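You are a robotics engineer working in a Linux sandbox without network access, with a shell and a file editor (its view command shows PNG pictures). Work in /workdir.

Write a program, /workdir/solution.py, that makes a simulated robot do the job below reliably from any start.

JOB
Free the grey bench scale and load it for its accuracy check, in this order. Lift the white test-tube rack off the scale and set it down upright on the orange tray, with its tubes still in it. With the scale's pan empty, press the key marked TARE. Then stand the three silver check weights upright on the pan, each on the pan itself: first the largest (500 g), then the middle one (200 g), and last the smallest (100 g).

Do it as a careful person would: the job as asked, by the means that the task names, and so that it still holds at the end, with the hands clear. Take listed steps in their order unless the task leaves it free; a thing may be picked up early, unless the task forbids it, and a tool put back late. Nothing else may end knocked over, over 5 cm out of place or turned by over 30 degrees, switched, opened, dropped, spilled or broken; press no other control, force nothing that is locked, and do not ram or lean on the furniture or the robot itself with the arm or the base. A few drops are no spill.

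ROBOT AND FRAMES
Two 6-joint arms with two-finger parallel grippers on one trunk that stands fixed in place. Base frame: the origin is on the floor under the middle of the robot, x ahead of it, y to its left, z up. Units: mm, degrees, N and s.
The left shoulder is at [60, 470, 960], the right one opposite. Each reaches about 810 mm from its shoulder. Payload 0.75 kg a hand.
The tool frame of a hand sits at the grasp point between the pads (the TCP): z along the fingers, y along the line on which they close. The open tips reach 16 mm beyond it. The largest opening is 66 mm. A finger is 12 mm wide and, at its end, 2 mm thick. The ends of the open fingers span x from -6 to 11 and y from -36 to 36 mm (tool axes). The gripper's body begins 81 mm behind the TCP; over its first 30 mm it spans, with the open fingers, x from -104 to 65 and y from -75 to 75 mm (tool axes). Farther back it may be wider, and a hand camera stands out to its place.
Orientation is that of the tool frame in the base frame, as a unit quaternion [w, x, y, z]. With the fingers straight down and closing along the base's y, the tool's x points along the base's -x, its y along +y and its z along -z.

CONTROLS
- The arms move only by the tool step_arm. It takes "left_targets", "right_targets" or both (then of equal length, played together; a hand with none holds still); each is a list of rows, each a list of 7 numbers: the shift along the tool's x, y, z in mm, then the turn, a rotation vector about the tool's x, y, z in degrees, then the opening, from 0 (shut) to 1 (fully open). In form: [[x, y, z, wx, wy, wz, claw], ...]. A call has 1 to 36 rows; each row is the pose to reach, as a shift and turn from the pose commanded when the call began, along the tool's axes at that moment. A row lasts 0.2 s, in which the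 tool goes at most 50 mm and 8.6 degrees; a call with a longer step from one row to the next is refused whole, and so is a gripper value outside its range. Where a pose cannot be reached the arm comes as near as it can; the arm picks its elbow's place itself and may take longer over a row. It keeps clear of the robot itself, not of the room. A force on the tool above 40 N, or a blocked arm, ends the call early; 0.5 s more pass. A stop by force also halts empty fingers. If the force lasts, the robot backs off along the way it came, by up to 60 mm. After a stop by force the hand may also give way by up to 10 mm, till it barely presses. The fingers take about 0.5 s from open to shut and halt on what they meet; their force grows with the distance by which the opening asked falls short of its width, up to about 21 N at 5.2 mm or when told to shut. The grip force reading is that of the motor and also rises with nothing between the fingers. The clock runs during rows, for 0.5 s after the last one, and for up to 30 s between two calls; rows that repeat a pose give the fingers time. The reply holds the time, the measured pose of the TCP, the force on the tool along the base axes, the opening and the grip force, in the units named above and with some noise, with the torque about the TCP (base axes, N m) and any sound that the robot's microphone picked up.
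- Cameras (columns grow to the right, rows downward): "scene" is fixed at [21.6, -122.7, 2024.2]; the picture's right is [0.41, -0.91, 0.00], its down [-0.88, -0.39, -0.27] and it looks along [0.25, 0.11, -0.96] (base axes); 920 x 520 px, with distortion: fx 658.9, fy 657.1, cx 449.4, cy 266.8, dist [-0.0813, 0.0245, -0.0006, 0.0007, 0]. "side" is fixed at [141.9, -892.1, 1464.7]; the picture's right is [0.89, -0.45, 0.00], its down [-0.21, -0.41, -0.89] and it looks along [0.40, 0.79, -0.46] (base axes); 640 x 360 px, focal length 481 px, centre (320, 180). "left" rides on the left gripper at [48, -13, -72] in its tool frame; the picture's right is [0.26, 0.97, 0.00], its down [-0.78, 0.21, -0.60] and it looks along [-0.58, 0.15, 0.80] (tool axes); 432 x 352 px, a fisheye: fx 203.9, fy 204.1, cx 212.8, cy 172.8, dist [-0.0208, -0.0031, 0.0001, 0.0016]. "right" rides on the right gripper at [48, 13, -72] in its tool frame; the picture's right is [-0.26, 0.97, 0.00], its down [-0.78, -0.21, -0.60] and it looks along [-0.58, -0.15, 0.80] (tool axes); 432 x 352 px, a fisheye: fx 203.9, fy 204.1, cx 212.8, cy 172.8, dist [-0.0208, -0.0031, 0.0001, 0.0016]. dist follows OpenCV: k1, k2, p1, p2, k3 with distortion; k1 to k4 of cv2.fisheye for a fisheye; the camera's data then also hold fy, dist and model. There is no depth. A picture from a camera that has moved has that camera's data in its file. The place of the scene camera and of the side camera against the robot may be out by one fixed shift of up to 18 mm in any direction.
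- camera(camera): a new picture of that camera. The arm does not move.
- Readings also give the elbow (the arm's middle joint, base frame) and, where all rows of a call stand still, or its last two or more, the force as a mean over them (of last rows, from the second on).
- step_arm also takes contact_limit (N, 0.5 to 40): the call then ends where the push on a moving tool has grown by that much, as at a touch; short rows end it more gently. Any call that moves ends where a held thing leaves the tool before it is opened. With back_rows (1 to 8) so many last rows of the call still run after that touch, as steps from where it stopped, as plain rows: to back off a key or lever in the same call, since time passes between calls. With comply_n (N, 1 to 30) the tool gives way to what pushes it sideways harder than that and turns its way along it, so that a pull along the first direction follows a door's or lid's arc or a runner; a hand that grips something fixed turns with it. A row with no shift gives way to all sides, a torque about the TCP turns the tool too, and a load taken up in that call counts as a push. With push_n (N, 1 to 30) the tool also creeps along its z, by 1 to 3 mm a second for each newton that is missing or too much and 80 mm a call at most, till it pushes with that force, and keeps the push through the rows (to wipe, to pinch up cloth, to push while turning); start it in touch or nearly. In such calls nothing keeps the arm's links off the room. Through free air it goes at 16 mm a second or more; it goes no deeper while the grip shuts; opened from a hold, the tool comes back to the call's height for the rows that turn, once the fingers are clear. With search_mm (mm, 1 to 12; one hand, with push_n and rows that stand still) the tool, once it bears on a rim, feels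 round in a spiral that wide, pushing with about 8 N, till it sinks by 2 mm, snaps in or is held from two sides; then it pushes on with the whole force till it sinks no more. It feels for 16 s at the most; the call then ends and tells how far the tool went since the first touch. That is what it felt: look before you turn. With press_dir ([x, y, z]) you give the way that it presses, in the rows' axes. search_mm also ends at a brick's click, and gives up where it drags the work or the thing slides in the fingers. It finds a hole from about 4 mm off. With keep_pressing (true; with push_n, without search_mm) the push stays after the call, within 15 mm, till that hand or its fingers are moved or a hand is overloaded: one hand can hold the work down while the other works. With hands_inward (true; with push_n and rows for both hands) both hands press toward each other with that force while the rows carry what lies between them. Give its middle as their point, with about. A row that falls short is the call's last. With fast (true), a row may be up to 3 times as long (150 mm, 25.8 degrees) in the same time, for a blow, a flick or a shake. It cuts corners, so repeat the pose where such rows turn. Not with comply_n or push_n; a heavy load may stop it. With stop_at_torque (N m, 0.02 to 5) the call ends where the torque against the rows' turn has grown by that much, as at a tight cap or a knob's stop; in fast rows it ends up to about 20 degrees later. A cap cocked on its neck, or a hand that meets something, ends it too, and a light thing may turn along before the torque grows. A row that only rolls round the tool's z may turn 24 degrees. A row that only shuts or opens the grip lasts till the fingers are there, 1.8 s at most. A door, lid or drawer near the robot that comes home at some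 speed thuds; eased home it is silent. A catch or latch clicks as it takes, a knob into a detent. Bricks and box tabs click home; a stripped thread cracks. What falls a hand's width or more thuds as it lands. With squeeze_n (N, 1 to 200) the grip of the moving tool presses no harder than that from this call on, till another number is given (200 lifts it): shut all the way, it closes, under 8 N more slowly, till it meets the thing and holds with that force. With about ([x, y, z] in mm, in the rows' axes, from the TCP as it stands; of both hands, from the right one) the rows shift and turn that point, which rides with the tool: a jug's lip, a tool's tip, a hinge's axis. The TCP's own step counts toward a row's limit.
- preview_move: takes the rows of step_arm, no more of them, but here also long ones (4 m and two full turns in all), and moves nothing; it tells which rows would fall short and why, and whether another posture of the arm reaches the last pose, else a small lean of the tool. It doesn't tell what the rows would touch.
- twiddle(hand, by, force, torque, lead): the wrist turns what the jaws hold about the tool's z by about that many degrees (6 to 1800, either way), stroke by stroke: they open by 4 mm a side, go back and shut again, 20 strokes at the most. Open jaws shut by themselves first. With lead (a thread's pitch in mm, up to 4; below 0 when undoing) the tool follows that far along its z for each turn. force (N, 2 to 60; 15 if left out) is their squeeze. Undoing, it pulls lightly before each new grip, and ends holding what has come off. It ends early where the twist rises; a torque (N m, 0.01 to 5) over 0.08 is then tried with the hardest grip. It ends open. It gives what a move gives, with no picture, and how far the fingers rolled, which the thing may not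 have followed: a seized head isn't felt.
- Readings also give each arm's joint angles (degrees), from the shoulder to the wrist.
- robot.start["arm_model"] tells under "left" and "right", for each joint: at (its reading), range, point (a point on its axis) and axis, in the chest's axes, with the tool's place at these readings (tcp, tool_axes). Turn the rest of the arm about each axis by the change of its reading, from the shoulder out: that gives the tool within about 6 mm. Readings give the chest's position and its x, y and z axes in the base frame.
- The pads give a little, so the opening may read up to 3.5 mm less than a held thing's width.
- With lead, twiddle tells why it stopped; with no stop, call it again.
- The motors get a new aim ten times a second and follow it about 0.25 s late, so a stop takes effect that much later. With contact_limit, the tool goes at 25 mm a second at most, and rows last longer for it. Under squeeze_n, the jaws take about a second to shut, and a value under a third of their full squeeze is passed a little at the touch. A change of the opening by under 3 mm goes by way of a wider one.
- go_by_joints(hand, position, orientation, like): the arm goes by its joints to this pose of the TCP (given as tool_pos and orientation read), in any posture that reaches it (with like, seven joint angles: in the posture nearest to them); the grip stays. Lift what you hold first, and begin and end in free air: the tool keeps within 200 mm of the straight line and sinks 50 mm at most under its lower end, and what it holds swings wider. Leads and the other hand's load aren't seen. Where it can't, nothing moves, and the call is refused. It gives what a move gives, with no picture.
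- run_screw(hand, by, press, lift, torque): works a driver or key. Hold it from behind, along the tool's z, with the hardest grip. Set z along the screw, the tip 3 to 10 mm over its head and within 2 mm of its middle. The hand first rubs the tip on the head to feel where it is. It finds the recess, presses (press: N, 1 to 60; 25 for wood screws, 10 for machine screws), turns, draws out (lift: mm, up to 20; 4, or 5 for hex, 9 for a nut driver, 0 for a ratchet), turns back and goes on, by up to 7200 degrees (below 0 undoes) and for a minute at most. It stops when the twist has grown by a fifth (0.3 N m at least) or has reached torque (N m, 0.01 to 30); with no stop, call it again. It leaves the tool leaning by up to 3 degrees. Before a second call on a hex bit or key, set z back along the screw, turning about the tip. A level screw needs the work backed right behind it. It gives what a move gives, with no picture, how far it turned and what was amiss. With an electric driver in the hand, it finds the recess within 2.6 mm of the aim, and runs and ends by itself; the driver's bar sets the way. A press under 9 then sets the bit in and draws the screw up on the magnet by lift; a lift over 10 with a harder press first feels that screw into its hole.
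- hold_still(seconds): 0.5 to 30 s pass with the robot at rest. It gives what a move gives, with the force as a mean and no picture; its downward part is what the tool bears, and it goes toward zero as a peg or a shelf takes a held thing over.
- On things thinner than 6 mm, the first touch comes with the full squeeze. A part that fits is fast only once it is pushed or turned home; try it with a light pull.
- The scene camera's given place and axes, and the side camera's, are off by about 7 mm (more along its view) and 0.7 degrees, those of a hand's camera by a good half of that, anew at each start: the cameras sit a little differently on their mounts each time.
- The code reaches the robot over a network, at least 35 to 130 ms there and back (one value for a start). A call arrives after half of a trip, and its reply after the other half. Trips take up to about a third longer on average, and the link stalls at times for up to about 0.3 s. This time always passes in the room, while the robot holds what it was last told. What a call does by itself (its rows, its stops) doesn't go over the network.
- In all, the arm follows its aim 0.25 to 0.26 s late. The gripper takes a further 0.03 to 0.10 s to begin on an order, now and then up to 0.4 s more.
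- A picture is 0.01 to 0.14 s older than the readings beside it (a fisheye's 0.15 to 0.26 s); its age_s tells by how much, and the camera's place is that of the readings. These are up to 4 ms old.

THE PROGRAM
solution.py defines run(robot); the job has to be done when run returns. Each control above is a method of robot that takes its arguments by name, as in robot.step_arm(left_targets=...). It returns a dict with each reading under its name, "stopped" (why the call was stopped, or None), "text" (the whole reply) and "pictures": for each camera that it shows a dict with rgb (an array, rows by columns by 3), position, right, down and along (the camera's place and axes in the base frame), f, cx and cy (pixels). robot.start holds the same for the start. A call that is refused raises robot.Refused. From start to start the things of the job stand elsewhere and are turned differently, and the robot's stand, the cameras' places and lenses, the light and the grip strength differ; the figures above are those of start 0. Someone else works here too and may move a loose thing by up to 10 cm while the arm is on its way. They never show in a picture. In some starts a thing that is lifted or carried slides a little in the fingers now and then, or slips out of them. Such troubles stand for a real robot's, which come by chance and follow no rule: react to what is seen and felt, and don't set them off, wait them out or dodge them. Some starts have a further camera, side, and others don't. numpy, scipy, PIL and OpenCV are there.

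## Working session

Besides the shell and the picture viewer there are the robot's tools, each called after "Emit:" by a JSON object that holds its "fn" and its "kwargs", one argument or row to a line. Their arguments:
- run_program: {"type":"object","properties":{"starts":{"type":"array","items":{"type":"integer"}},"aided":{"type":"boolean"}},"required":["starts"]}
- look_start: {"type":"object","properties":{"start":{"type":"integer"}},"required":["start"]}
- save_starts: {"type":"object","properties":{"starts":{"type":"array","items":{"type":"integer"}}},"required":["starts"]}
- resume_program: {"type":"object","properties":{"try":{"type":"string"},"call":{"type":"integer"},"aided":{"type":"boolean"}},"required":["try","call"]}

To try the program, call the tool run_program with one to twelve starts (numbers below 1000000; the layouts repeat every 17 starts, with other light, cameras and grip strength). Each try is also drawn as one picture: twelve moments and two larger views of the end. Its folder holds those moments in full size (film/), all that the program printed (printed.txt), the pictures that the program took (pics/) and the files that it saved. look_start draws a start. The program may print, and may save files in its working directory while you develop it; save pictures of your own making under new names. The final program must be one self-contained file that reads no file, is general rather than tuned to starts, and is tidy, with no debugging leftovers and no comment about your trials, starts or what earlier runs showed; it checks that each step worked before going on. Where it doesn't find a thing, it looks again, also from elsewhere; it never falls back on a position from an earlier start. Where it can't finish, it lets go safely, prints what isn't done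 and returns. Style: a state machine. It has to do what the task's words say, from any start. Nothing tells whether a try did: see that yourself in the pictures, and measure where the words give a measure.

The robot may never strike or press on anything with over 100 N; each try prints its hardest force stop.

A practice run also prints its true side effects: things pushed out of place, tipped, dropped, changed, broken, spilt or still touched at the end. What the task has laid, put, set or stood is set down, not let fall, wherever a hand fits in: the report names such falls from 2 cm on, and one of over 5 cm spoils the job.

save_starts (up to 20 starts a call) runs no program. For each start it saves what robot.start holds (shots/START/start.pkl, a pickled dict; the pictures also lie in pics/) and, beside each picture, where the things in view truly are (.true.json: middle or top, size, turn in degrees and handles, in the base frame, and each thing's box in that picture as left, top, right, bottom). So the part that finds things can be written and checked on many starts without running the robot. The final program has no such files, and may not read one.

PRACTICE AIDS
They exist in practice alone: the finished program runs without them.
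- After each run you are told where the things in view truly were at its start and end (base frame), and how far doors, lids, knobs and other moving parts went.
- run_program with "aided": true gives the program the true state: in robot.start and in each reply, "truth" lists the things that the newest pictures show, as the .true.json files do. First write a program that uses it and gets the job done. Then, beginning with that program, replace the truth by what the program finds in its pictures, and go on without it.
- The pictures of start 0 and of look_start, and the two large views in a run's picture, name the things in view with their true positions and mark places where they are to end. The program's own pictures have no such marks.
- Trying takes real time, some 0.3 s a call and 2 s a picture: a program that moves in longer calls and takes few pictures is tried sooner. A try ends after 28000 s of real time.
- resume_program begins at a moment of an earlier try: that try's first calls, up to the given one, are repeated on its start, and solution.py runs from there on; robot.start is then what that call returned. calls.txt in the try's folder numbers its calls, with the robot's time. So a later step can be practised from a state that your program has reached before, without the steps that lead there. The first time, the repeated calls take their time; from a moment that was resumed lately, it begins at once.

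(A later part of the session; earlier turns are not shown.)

View /workdir/dev/a.png

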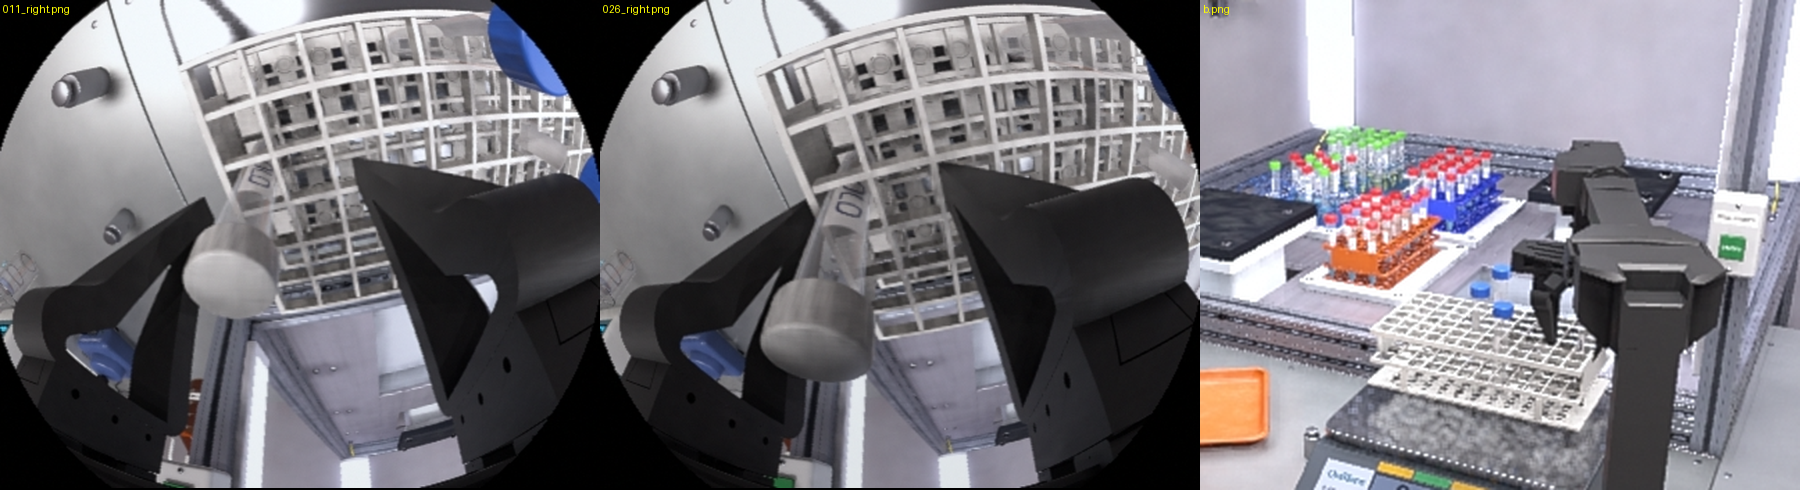

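```bash
cd /workdir; ls; ls dev dev/parts; cat dev/mk.sh; wc -l dev/parts/*.py; cat solution.py
```

```text
dev
pics
runs
shots
solution.py
start0
dev:
__pycache__
a.png
an1.py
b.png
cam.py
err.pkl
fing.pkl
fing.py
fing2.py
fitrack.py
m0.png
m1.png
m2.png
main.py
mk.sh
mont.py
parts
summ.py
t_cal.py
t_rack.py
x.py

dev/parts:
a_base.py
b_fingers.py
c_rack.py
d_arm.py
e_hand.py
cat /workdir/dev/parts/*.py > /workdir/dev/main.py
  145 dev/parts/a_base.py
   61 dev/parts/b_fingers.py
  103 dev/parts/c_rack.py
   51 dev/parts/d_arm.py
  127 dev/parts/e_hand.py
  487 total
import sys; sys.path.insert(0,'/workdir/dev')
from main import *
import pickle
np.set_printoptions(precision=1,suppress=True,linewidth=200)
DOWN=pose(np.diag([-1.,1,-1]))
def run(robot):
    th={t['name']:t for t in robot.start['truth']}
    c=np.array(th['test-tube rack']['centre']); rack=shift(c[0],c[1],1032)
    h=Hand(robot,'right')
    G=shift(-10.4,-99.5,0)@DOWN@shift(*-TIP)
    def see(lean,rise,learn=True):
        nonlocal rack
        v=h.look(); R,score,lead=locate_rack(v,rack,lean,rise)
        if learn: R=h.learn(R,1032,0)
        print('seen',twist(R),round(score),round(lead,1),'rel',twist(inverse(R@G)@h.tool),'w',h.width,h.squeeze); rack=R
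    h.move(rack@shift(-20,10,85)@G); see(7.5,24); print(h.bias)
    h.grip(54)
    h.settle(rack@shift(0,0,70)@G); see(3,9)
    h.settle(rack@shift(0,0,30)@G); see(3,9)
    h.settle(rack@shift(0,0,6)@G); see(1.5,6)
    h.settle(rack@shift(0,0,-4)@G,speed=30); see(1.5,6)
    h.move(rack@shift(0,0,-13)@G,speed=30); see(1.5,6)
    h.grip(0,4); see(3,6,False); robot.camera(camera='side')
    G0=h.tool
    for z in (8,25):
        h.settle(shift(0,0,z)@G0,speed=40); see(9,15,False)
    robot.camera(camera='side')
    robot.hold_still(seconds=10); see(3,6,False)
    h.move(shift(-60,100,25)@G0,speed=150); h.move(shift(0,0,25)@G0,speed=150); see(3,6,False)
    h.settle(G0,speed=40); see(9,15,False)
    h.grip(54); see(3,6,False)
    h.move(shift(0,0,70)@G0,speed=60); see(3,9,False)
```

```bash
cd /workdir; cat dev/parts/a_base.py dev/parts/b_fingers.py
```

```text
"""Free the bench scale, tare it and load it with its three check weights."""
import itertools

import cv2
import numpy as np
from scipy import ndimage
from scipy.optimize import least_squares
from scipy.spatial.transform import Rotation

# ---------------------------------------------------------------- geometry
# Poses are 4 x 4 matrices; lengths are in mm and angles in degrees.


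def pose(rotation=None, position=(0, 0, 0)):
    t = np.eye(4)
    if rotation is not None:
        t[:3, :3] = rotation
    t[:3, 3] = position
    return t


def shift(x, y, z):
    return pose(None, (x, y, z))


def turn(x, y, z):
    """The turn given by a rotation vector."""
    return pose(Rotation.from_rotvec([x, y, z], degrees=True).as_matrix())


def level(x, y, z, yaw):
    return shift(x, y, z) @ turn(0, 0, yaw)


def inverse(t):
    return pose(t[:3, :3].T, -t[:3, :3].T @ t[:3, 3])


def apply(t, points):
    return np.asarray(points, float) @ t[:3, :3].T + t[:3, 3]


def twist(t):
    """A pose as shift and rotation vector."""
    return np.r_[t[:3, 3], Rotation.from_matrix(t[:3, :3]).as_rotvec(degrees=True)]


def untwist(v):
    return shift(*v[:3]) @ turn(*v[3:])


def gap(a, b):
    """Distance and angle between two poses."""
    v = twist(inverse(a) @ b)
    return np.linalg.norm(v[:3]), np.linalg.norm(v[3:])


def yaw_of(t):
    return np.degrees(np.arctan2(t[1, 0], t[0, 0]))


def tilt_of(t):
    return np.degrees(np.arccos(np.clip(t[2, 2], -1, 1)))


def wrap(angle, period=360):
    return (angle + period / 2) % period - period / 2


def unit(v):
    return v / (np.linalg.norm(v, axis=-1, keepdims=True) + 1e-9)


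def lattice(*axes):
    """All combinations of the given coordinates, as an array of points."""
    return np.stack(np.meshgrid(*axes, indexing="ij"), -1).astype(float)


# ---------------------------------------------------------------- pictures


class View:
    """A picture with its lens and the pose of its camera."""

    def __init__(self, picture, camera_pose=None):
        self.rgb = picture["rgb"].astype(np.float32)
        self.grey = self.rgb.mean(2)
        self.focal = np.array([picture["f"], picture.get("fy", picture["f"])])
        self.centre = np.array([picture["cx"], picture["cy"]])
        self.dist = np.array(picture.get("dist", [0.0] * 5), float)
        self.fisheye = picture.get("model") == "fisheye"
        axes = np.array([picture["right"], picture["down"], picture["along"]]).T
        stated = pose(Rotation.from_matrix(axes).as_matrix(), picture["position"])
        self.pose = stated if camera_pose is None else camera_pose
        self.clear = np.ones(self.grey.shape, np.float32)
        if self.fisheye:
            rows, cols = np.indices(self.grey.shape)
            self.clear[np.hypot(cols - self.centre[0], rows - self.centre[1]) > self.focal[0]] = 0

    def lens(self, points):
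        """Pixels of points given in the camera's own frame."""
        xy, z, k = points[..., :2], points[..., 2:], self.dist
        if self.fisheye:
            r = np.linalg.norm(xy, axis=-1, keepdims=True) + 1e-9
            a = np.minimum(np.arctan2(r, z), 1.5)
            s = a * a
            xy = xy / r * a * (1 + s * (k[0] + s * (k[1] + s * (k[2] + s * k[3]))))
        else:
            xy = np.clip(xy / np.maximum(z, 1e-3), -1.6, 1.6)
            s = (xy * xy).sum(-1, keepdims=True)
            cross = 2 * xy.prod(-1, keepdims=True)
            xy = (xy * (1 + s * (k[0] + s * (k[1] + s * k[4])))
                  + cross * k[[2, 3]] + (s + 2 * xy * xy) * k[[3, 2]])
        return xy * self.focal + self.centre

    def pixels(self, points, frame=None):
        """Pixels of points given in the base frame, or in the frame of a thing."""
        to_camera = inverse(self.pose) if frame is None else inverse(self.pose) @ frame
        return self.lens(apply(to_camera, points))

    def sample(self, image, pixels):
        """Values of an image at pixels; zero outside it."""
        flat = pixels.reshape(-1, 2).astype(np.float32)
        padded = np.resize(flat, (len(flat) // 1024 + 1, 1024, 2))
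        values = cv2.remap(image, padded, None, cv2.INTER_LINEAR)
        return values.reshape(-1, *image.shape[2:])[:len(flat)].reshape(pixels.shape[:-1] + image.shape[2:])

    def shows(self, pixels):
        return self.sample(self.clear, pixels) > 0.99


def fit_pose(residuals, start, sigma):
    """The pose near start with the least residuals; sigma holds the spread of its six parts."""
    sigma = np.array(sigma, float)

    def cost(v):
        return np.r_[residuals(start @ untwist(v * sigma)), v]

    return start @ untwist(least_squares(cost, np.zeros(6), loss="soft_l1", max_nfev=15).x * sigma)


def normals(view, frame, points, tangents):
    """Unit normals, in the picture, of lines that pass through points."""
    along = unit(view.pixels(points + tangents, frame) - view.pixels(points, frame))
    return along[..., ::-1] * [1, -1]


# ---------------------------------------------------------------- the fingers in a hand's picture

FULL_OPENING = 66.0
TIP = np.array([3.9, 0.0, 15.5])  # between the finger ends, in the tool frame


def finger_section(behind, opening):
    """Corners of the finger on the +y side, so far behind its end: inner back, inner front, outer front, outer back."""
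    back, front = -0.75 - 0.347 * behind, 8.66 + 0.208 * behind
    inner, outer = opening / 2 + 0.091 * behind, opening / 2 + 1.5 + 0.411 * behind
    z = TIP[2] - behind
    return np.array([[back, inner, z], [front, inner, z], [front, outer, z], [back, outer, z]])


def mask_fingers(view, tool, opening):
    """Marks what the fingers hide as out of view."""
    sections = np.array([finger_section(behind, opening) for behind in (0, 15, 30, 42, 55, 70, 85)])
    sections[4:, 1:3, 0] += 9  # the knuckle
    hidden = np.zeros(view.grey.shape, np.uint8)
    for side in (1, -1):
        pixels = view.pixels(sections * [1, side, 1], tool).astype(np.int32)
        for k in range(len(pixels) - 1):
            cv2.fillConvexPoly(hidden, cv2.convexHull(pixels[k:k + 2].reshape(-1, 2)), 1)
    view.clear[cv2.dilate(hidden, np.ones((5, 5), np.uint8)) > 0] = 0


def finger_outline(opening):
    """Points on the outline of both fingers as the hand's camera sees it, and the lines' directions."""
    root, end, far = (finger_section(behind, opening) for behind in (0, 2, 40))
    edges = [(end[0], far[0], 10), (end[2], far[2] * 0.7 + end[2] * 0.3, 8),
             (root[0] + [2, 0, 0], root[1] - [3, 0, 0], 5)]
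    points = np.concatenate([np.linspace(a, b, n) for a, b, n in edges])
    tangents = np.concatenate([np.tile(unit(b - a), (n, 1)) for a, b, n in edges])
    return np.r_[points, points * [1, -1, 1]], np.r_[tangents, tangents * [1, -1, 1]]


def calibrate_mount(picture, stated, opening):
    """The camera's pose in the tool frame, found from the fingers' outline, and the share of it that was seen."""
    view = View(picture, stated)
    root = ndimage.gaussian_filter(np.sqrt(view.grey), 0.7)
    points, tangents = finger_outline(opening)
    cores = np.c_[np.full(len(points), 2.5), np.sign(points[:, 1]) * (opening / 2 + 5), np.full(len(points), -8)]
    normal = normals(view, np.eye(4), points, tangents)
    normal *= np.sign(((view.pixels(points) - view.pixels(cores)) * normal).sum(1))[:, None]

    def edge(pixels):
        rise = view.sample(root, pixels + 0.8 * normal) - view.sample(root, pixels - 0.8 * normal)
        return rise * (view.sample(root, pixels - 2.5 * normal) < 11)

    steps = lattice(*[np.arange(-12, 12.1)] * 3).reshape(-1, 3)
    scores = np.clip(edge(view.pixels(points + steps[:, None])), -1, 2).mean(1) - 0.0005 * (steps ** 2).sum(1)
    tool = shift(*steps[scores.argmax()])
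    for reach in (3, 2):
        tries = view.pixels(points, tool) + np.arange(-reach, reach + 0.1, 0.2)[:, None, None] * normal
        rise = edge(tries)
        found, weight = tries[rise.argmax(0), np.arange(len(points))], np.clip(rise.max(0) / 2, 0, 1) ** 2
        tool = fit_pose(lambda t: ((view.pixels(points, t) - found) * normal).sum(1) * weight / 0.3,
                        tool, [4, 4, 4, 0.2, 0.2, 0.2])
    return inverse(tool) @ stated, np.mean(edge(view.pixels(points, tool)) > 1)
```

```bash
cd /workdir; cat dev/parts/c_rack.py dev/parts/d_arm.py dev/parts/e_hand.py
```

```text
# ---------------------------------------------------------------- the rack
# Its frame lies in the middle of the top deck, with y along its length.

RACK_PITCH = np.array([20.8, 19.83])
RACK_CELLS = np.array([6, 12])
RACK_HALF = RACK_PITCH * RACK_CELLS / 2
RACK_HEIGHT = 70.0


def deck_bars(margin=0):
    """Middles and directions of the bar pieces between the crossings of the top deck."""
    middles, tangents = [], []
    for axis in (0, 1):
        lines = [np.arange(-n / 2 - margin, n / 2 + margin + 0.1) for n in RACK_CELLS]
        lines[axis] = lines[axis][:-1] + 0.5
        xy = lattice(*lines).reshape(-1, 2) * RACK_PITCH
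        middles.append(np.c_[xy, np.zeros(len(xy))])
        tangents.append(np.tile(np.eye(3)[axis], (len(xy), 1)))
    return np.concatenate(middles), np.concatenate(tangents)


def find_bars(view, rack, middles, tangents, reach):
    """Looks across each bar piece for a bright line: gives its place, its contrast and if it is in view."""
    across = np.cross(tangents, [0, 0, 1])
    offsets = np.arange(-reach - 4, reach + 4.1, 0.25)
    points = (middles[:, None, None] + across[:, None, None] * offsets[:, None, None]
              + tangents[:, None, None] * np.linspace(-6, 6, 7)[:, None])
    pixels = view.pixels(points, rack)
    profile = ndimage.gaussian_filter1d(view.sample(view.grey, pixels).mean(2), 2, axis=1)
    ridge = profile[:, 16:-16] - np.maximum(profile[:, 2:-30], profile[:, 30:-2])
    best = ridge.argmax(1)
    contrast = ridge.max(1) * (best > 0) * (best < ridge.shape[1] - 1)
    width = np.abs(((pixels[:, -1, 3] - pixels[:, 0, 3]) * normals(view, rack, middles, tangents)).sum(1))
    seen = view.shows(pixels[:, 12:-12:4]).all((1, 2)) & (width / np.ptp(offsets) > 0.3)
    return middles + across * offsets[16 + best, None], contrast, seen


def align_deck(view, rack, margin, reaches):
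    """Refines a pose of the rack on the bars of its top deck."""
    middles, tangents = deck_bars(margin)
    for reach in reaches:
        found, contrast, seen = find_bars(view, rack, middles, tangents, reach)
        weight = np.clip(contrast / 20, 0, 1) * seen / 0.4
        pixels, normal = view.pixels(found, rack), normals(view, rack, found, tangents)
        rack = fit_pose(lambda t: ((view.pixels(middles, t) - pixels) * normal).sum(1) * weight,
                        rack, [10, 10, 10, 3, 3, 3])
    return rack


def deck_ridges(view, rack, half):
    """Points of bright lines in the plane of the top deck: those along y, and those along x."""
    plane = lattice(np.arange(-half[0], half[0]), np.arange(-half[1], half[1]), [0])[:, :, 0]
    pixels = view.pixels(plane, rack)
    flat = view.sample(view.grey, pixels)
    seen = ndimage.minimum_filter(view.shows(pixels), 9, mode="constant")
    for axis in (0, 1):
        smooth = ndimage.gaussian_filter(flat, np.roll([0.7, 2.5], axis))
        ridge = (smooth - np.maximum(np.roll(smooth, 4, axis), np.roll(smooth, -4, axis))) * seen
        crest = (ridge == ndimage.maximum_filter1d(ridge, 7, axis)) & (ridge > 5)
        crest &= np.indices(crest.shape)[1 - axis] % 4 == 0
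        yield plane[crest], np.minimum(ridge[crest], 30)


def lock_on_grid(view, rack, lean, rise):
    """Poses near a guess in which the bright lines repeat best with the pitch of the deck."""
    eye = apply(inverse(rack), view.pose[:3, 3])
    leans = np.linspace(-lean, lean, 2 * int(lean / 1.5) + 1)
    turns = Rotation.from_rotvec(lattice(leans, leans, leans).reshape(-1, 3), degrees=True).as_matrix()
    heights = eye[2] + np.arange(-rise, rise + 1, 3.0)
    waves = []
    for axis, (points, weight) in enumerate(deck_ridges(view, rack, RACK_HALF + 25)):
        rays = np.einsum("tij,pj->tip", turns, points - eye)
        slope = (-2 * np.pi / RACK_PITCH[axis] * rays[:, axis] / rays[:, 2]).astype(np.float32)
        waves.append(np.stack([np.cos(slope * np.float32(h)) @ weight + 1j * (np.sin(slope * np.float32(h)) @ weight)
                               for h in heights], 1))
    power = (np.abs(waves[0]) * np.abs(waves[1])).reshape(*[len(leans)] * 3, -1)
    peaks = np.flatnonzero(power == ndimage.maximum_filter(power, 3))
    for peak in peaks[np.argsort(-power.flat[peaks])[:3]]:
        t, h = divmod(peak, len(heights))
        xy = np.array([-np.angle(wave[t, h]) for wave in waves]) / (2 * np.pi) * RACK_PITCH
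        xy += np.round((eye[:2] - xy) / RACK_PITCH) * RACK_PITCH
        yield rack @ shift(*eye) @ pose(turns[t].T) @ shift(*-xy, -heights[h])


def count_cells(view, rack):
    """Moves a pose by whole cells till its outline is the deck's; gives it, its score and its lead."""
    middles, tangents = deck_bars(3)
    _, contrast, seen = find_bars(view, rack, middles, tangents, 1.5)
    evidence = (np.clip(contrast / 16, 0, 1) - 0.4) * seen
    steps = lattice(np.arange(-3, 4), np.arange(-3, 4)).reshape(-1, 2) * RACK_PITCH
    inside = (np.abs(middles[None, :, :2] - steps[:, None]) < RACK_HALF + 1).all(2)
    scores = inside @ evidence
    second, best = np.argsort(scores)[-2:]
    return rack @ shift(*steps[best], 0), scores[best], scores[best] - scores[second]


def locate_rack(view, guess, lean, rise):
    """The pose of the rack in a hand's picture, or None."""
    found = [count_cells(view, align_deck(view, rack, 0, [4, 2.5])) for rack in lock_on_grid(view, guess, lean, rise)]
    rack, score, lead = max(found, key=lambda f: f[1])
    return align_deck(view, rack, 0, [3, 2]), score, lead


# ---------------------------------------------------------------- the arms
# Joints: waist, shoulder, elbow, forearm roll, wrist pitch, hand roll, all counted as on the right arm.

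UPPER_ARM = np.array([60.0, 0.0, 300.0])
FOREARM = 300.0
HAND_LENGTH = 200.0
JOINT_RANGE = np.array([[-175, 175], [-104, 70], [2, 178], [-175, 175], [-105, 126], [-175, 175]])
JOINT_FRICTION = np.array([0.2, 0.9, 0.55, 0.15, 0.25, 0.2])  # how far a moving joint trails its command
JOINT_SAG = np.array([0.0, 1.0, 0.3, 0.0, 0.0, 0.0])


def about(axis, angles):
    """Rotation matrices about a coordinate axis, for an array of angles."""
    c, s = np.cos(np.radians(angles)), np.sin(np.radians(angles))
    i, j = (axis + 1) % 3, (axis + 2) % 3
    r = np.zeros(np.shape(angles) + (3, 3))
    r[..., axis, axis], r[..., i, i], r[..., j, j], r[..., j, i], r[..., i, j] = 1, c, c, s, -s
    return r


def forward(shoulder, q):
    """Tool poses, elbows and wrists for an array of joint angles."""
    upper = about(2, q[..., 0]) @ about(1, q[..., 1])
    fore = upper @ about(1, q[..., 2])
    elbow = shoulder + upper @ UPPER_ARM
    wrist = elbow + FOREARM * fore[..., 2]
    tool = np.tile(np.eye(4), q.shape[:-1] + (1, 1))
    tool[..., :3, :3] = fore @ about(2, q[..., 3]) @ about(1, q[..., 4]) @ about(2, q[..., 5])
    tool[..., :3, 3] = wrist + HAND_LENGTH * tool[..., :3, 2]
    return tool, elbow, wrist


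def backward(shoulder, tool):
    """Joint angles, with the elbow up and the wrist bent forward, for an array of tool poses; NaN out of reach."""
    wrist = tool[..., :3, 3] - HAND_LENGTH * tool[..., :3, 2] - shoulder
    out, span, upper = np.hypot(wrist[..., 0], wrist[..., 1]), np.linalg.norm(wrist, axis=-1), np.linalg.norm(UPPER_ARM)
    slope = np.arctan2(out, wrist[..., 2])
    with np.errstate(invalid="ignore"):
        lift = slope - np.arccos((upper ** 2 + span ** 2 - FOREARM ** 2) / (2 * upper * span))
        drop = slope + np.arccos((FOREARM ** 2 + span ** 2 - upper ** 2) / (2 * FOREARM * span))
    waist, lift = np.arctan2(wrist[..., 1], wrist[..., 0]), lift - np.arctan2(UPPER_ARM[0], UPPER_ARM[2])
    m = np.swapaxes(about(2, np.degrees(waist)) @ about(1, np.degrees(drop)), -1, -2) @ tool[..., :3, :3]
    return np.degrees(np.stack([waist, lift, drop - lift, np.arctan2(m[..., 1, 2], m[..., 0, 2]),
                                np.arccos(np.clip(m[..., 2, 2], -1, 1)), np.arctan2(m[..., 2, 1], -m[..., 2, 0])], -1))


def reading_pose(reply, name):
    w, x, y, z = reply[name + "_orientation"]
    return pose(Rotation.from_quat([x, y, z, w]).as_matrix(), reply[name + "_tool_pos"])


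class Trouble(Exception):
    """A step did not work."""


class Hand:
    """One arm with its gripper and camera. All poses are true ones: the readings corrected by what was seen."""

    def __init__(self, robot, name):
        self.robot, self.name = robot, name
        start = robot.start
        self.shoulder = np.add(start["chest position"], start["arm_model"][name]["point"][1])
        self.bias = np.zeros(6)  # true joint angles less their readings
        self.sightings = []
        self.claw = 1.0
        self.read(start)
        self.aim = self.joints.copy()
        self.sag = JOINT_SAG.copy()
        self.stated_mount = inverse(reading_pose(start, name)) @ View(start["pictures"][name]).pose
        self.mount, self.mount_quality = calibrate_mount(start["pictures"][name], self.stated_mount, self.width)

    def read(self, reply):
        mirror = np.array([-1, 1, 1, -1, 1, -1]) if self.name == "left" else 1
        coarse = np.delete(reply[self.name + "_joint angles"], 2) * mirror
        fine = backward(self.shoulder, reading_pose(reply, self.name))
        self.joints = fine if np.abs(fine - coarse).max() < 2 else coarse
        self.width = reply[self.name + "_grip_width"]
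        self.squeeze = reply[self.name + "_finger_force"]

    @property
    def tool(self):
        return forward(self.shoulder, self.joints + self.bias)[0]

    def solve(self, tool):
        """The joint readings at which the tool is at a pose."""
        return backward(self.shoulder, tool) - self.bias

    def send(self, aims, claws, **options):
        """Plays joint aims as rows; tells whether they ran to their end."""
        for first in range(0, len(aims), 36):
            chunk = np.array(aims[first:first + 36])
            steps = inverse(forward(self.shoulder, self.aim)[0]) @ forward(self.shoulder, chunk)[0]
            rows = [[*map(float, twist(step)), float(claw)] for step, claw in zip(steps, claws[first:])]
            reply = self.robot.step_arm(**{self.name + "_targets": rows}, **options)
            self.read(reply)
            self.aim, self.claw = chunk[-1], rows[-1][6]
            if reply["stopped"]:
                print(f"{self.name} hand stopped: {reply['stopped']}")
                self.aim = self.joints - self.sag
                return False
        return True

    def follow(self, path, speed, claw=None):
        """Moves along joint readings at so many mm a second, leading each joint by its friction and sag."""
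        path = np.vstack([self.joints, path])
        if np.isnan(path).any():
            raise Trouble(f"the {self.name} hand cannot reach that far")
        trail = self.joints - self.aim
        self.sag = np.clip(self.sag, trail - 1.3 * JOINT_FRICTION, trail + 1.3 * JOINT_FRICTION)
        low, high = np.minimum(trail, self.sag - JOINT_FRICTION), np.maximum(trail, self.sag + JOINT_FRICTION)
        tools = forward(self.shoulder, path)[0]
        lengths = [max(d, 6.5 * a) + 1e-6 for d, a in map(gap, tools, tools[1:])]
        way = np.r_[0, np.cumsum(lengths)]
        count = int(np.ceil(way[-1] * 1.5 / (0.2 * speed)))
        phase = np.arange(1, count + 1) / count
        eased = way[-1] * phase ** 2 * (3 - 2 * phase)
        aims, last = [], self.joints
        for q in np.stack([np.interp(eased, way, column) for column in path.T], 1):
            trail = np.clip(trail - 1.2 * (q - last), low, high)
            aims.append(q - trail)
            last = q
        claws = np.linspace(self.claw, self.claw if claw is None else claw, count + 1)[1:]
        return self.send(aims + aims[-1:], [*claws, claws[-1]])

    def line(self, goal):
        """Joint readings along the straight way to a pose."""
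        here = self.tool
        step = twist(inverse(here) @ goal)
        count = int(max(np.linalg.norm(step[:3]) / 10, np.linalg.norm(step[3:]) / 3)) + 1
        return self.solve(np.array([here @ untwist(step * k / count) for k in range(1, count + 1)]))

    def move(self, goal, speed=120):
        if not self.follow(self.line(goal), speed):
            raise Trouble(f"the {self.name} hand met something")

    def settle(self, goal, tolerance=1.0, speed=60):
        """Moves to a pose and corrects what the soft joints leave over."""
        for _ in range(6):
            self.move(goal, speed)
            distance, angle = gap(self.tool, goal)
            if distance < tolerance and angle < tolerance:
                break

    def grip(self, opening, rows=3, **options):
        """Opens or shuts the fingers to so many mm."""
        claws = np.linspace(self.claw, opening / FULL_OPENING, rows + 1)[1:]
        self.send([self.aim] * (rows + 1), [*claws, claws[-1]], **options)

    def look(self, empty=True):
        picture = self.robot.camera(camera=self.name)["pictures"][self.name]
        if empty and self.mount_quality < 0.9 and self.width > 35:
            mount, quality = calibrate_mount(picture, self.stated_mount, self.width)
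            if quality > self.mount_quality:
                self.mount, self.mount_quality = mount, quality
        view = View(picture, self.tool @ self.mount)
        mask_fingers(view, self.tool, self.width)
        return view

    def learn(self, seen, height, yaw):
        """Corrects the joint readings from a level thing of known height and yaw, seen at a pose just now.

        Gives the thing's pose as it appears after the correction."""
        relative = inverse(self.tool) @ seen
        self.sightings = self.sightings[-5:] + [(self.joints, relative, height, yaw)]

        def misfit(bias):
            errors = [bias / [1.5, 1.5, 2, 4, 3, 3]]
            for age, (joints, thing, z, heading) in enumerate(reversed(self.sightings)):
                tool = forward(self.shoulder, joints + bias)[0]
                error = twist(inverse(level(0, 0, z, heading)) @ tool @ thing)
                errors.append(error[2:] / [1.0, 0.3, 0.3, 1.0] / (1 + age))
            moved = forward(self.shoulder, self.joints + bias)[0] - forward(self.shoulder, self.joints)[0]
            return np.concatenate(errors + [moved[:2, 3] / 3])

        self.bias = least_squares(misfit, self.bias).x
        return self.tool @ relative
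```

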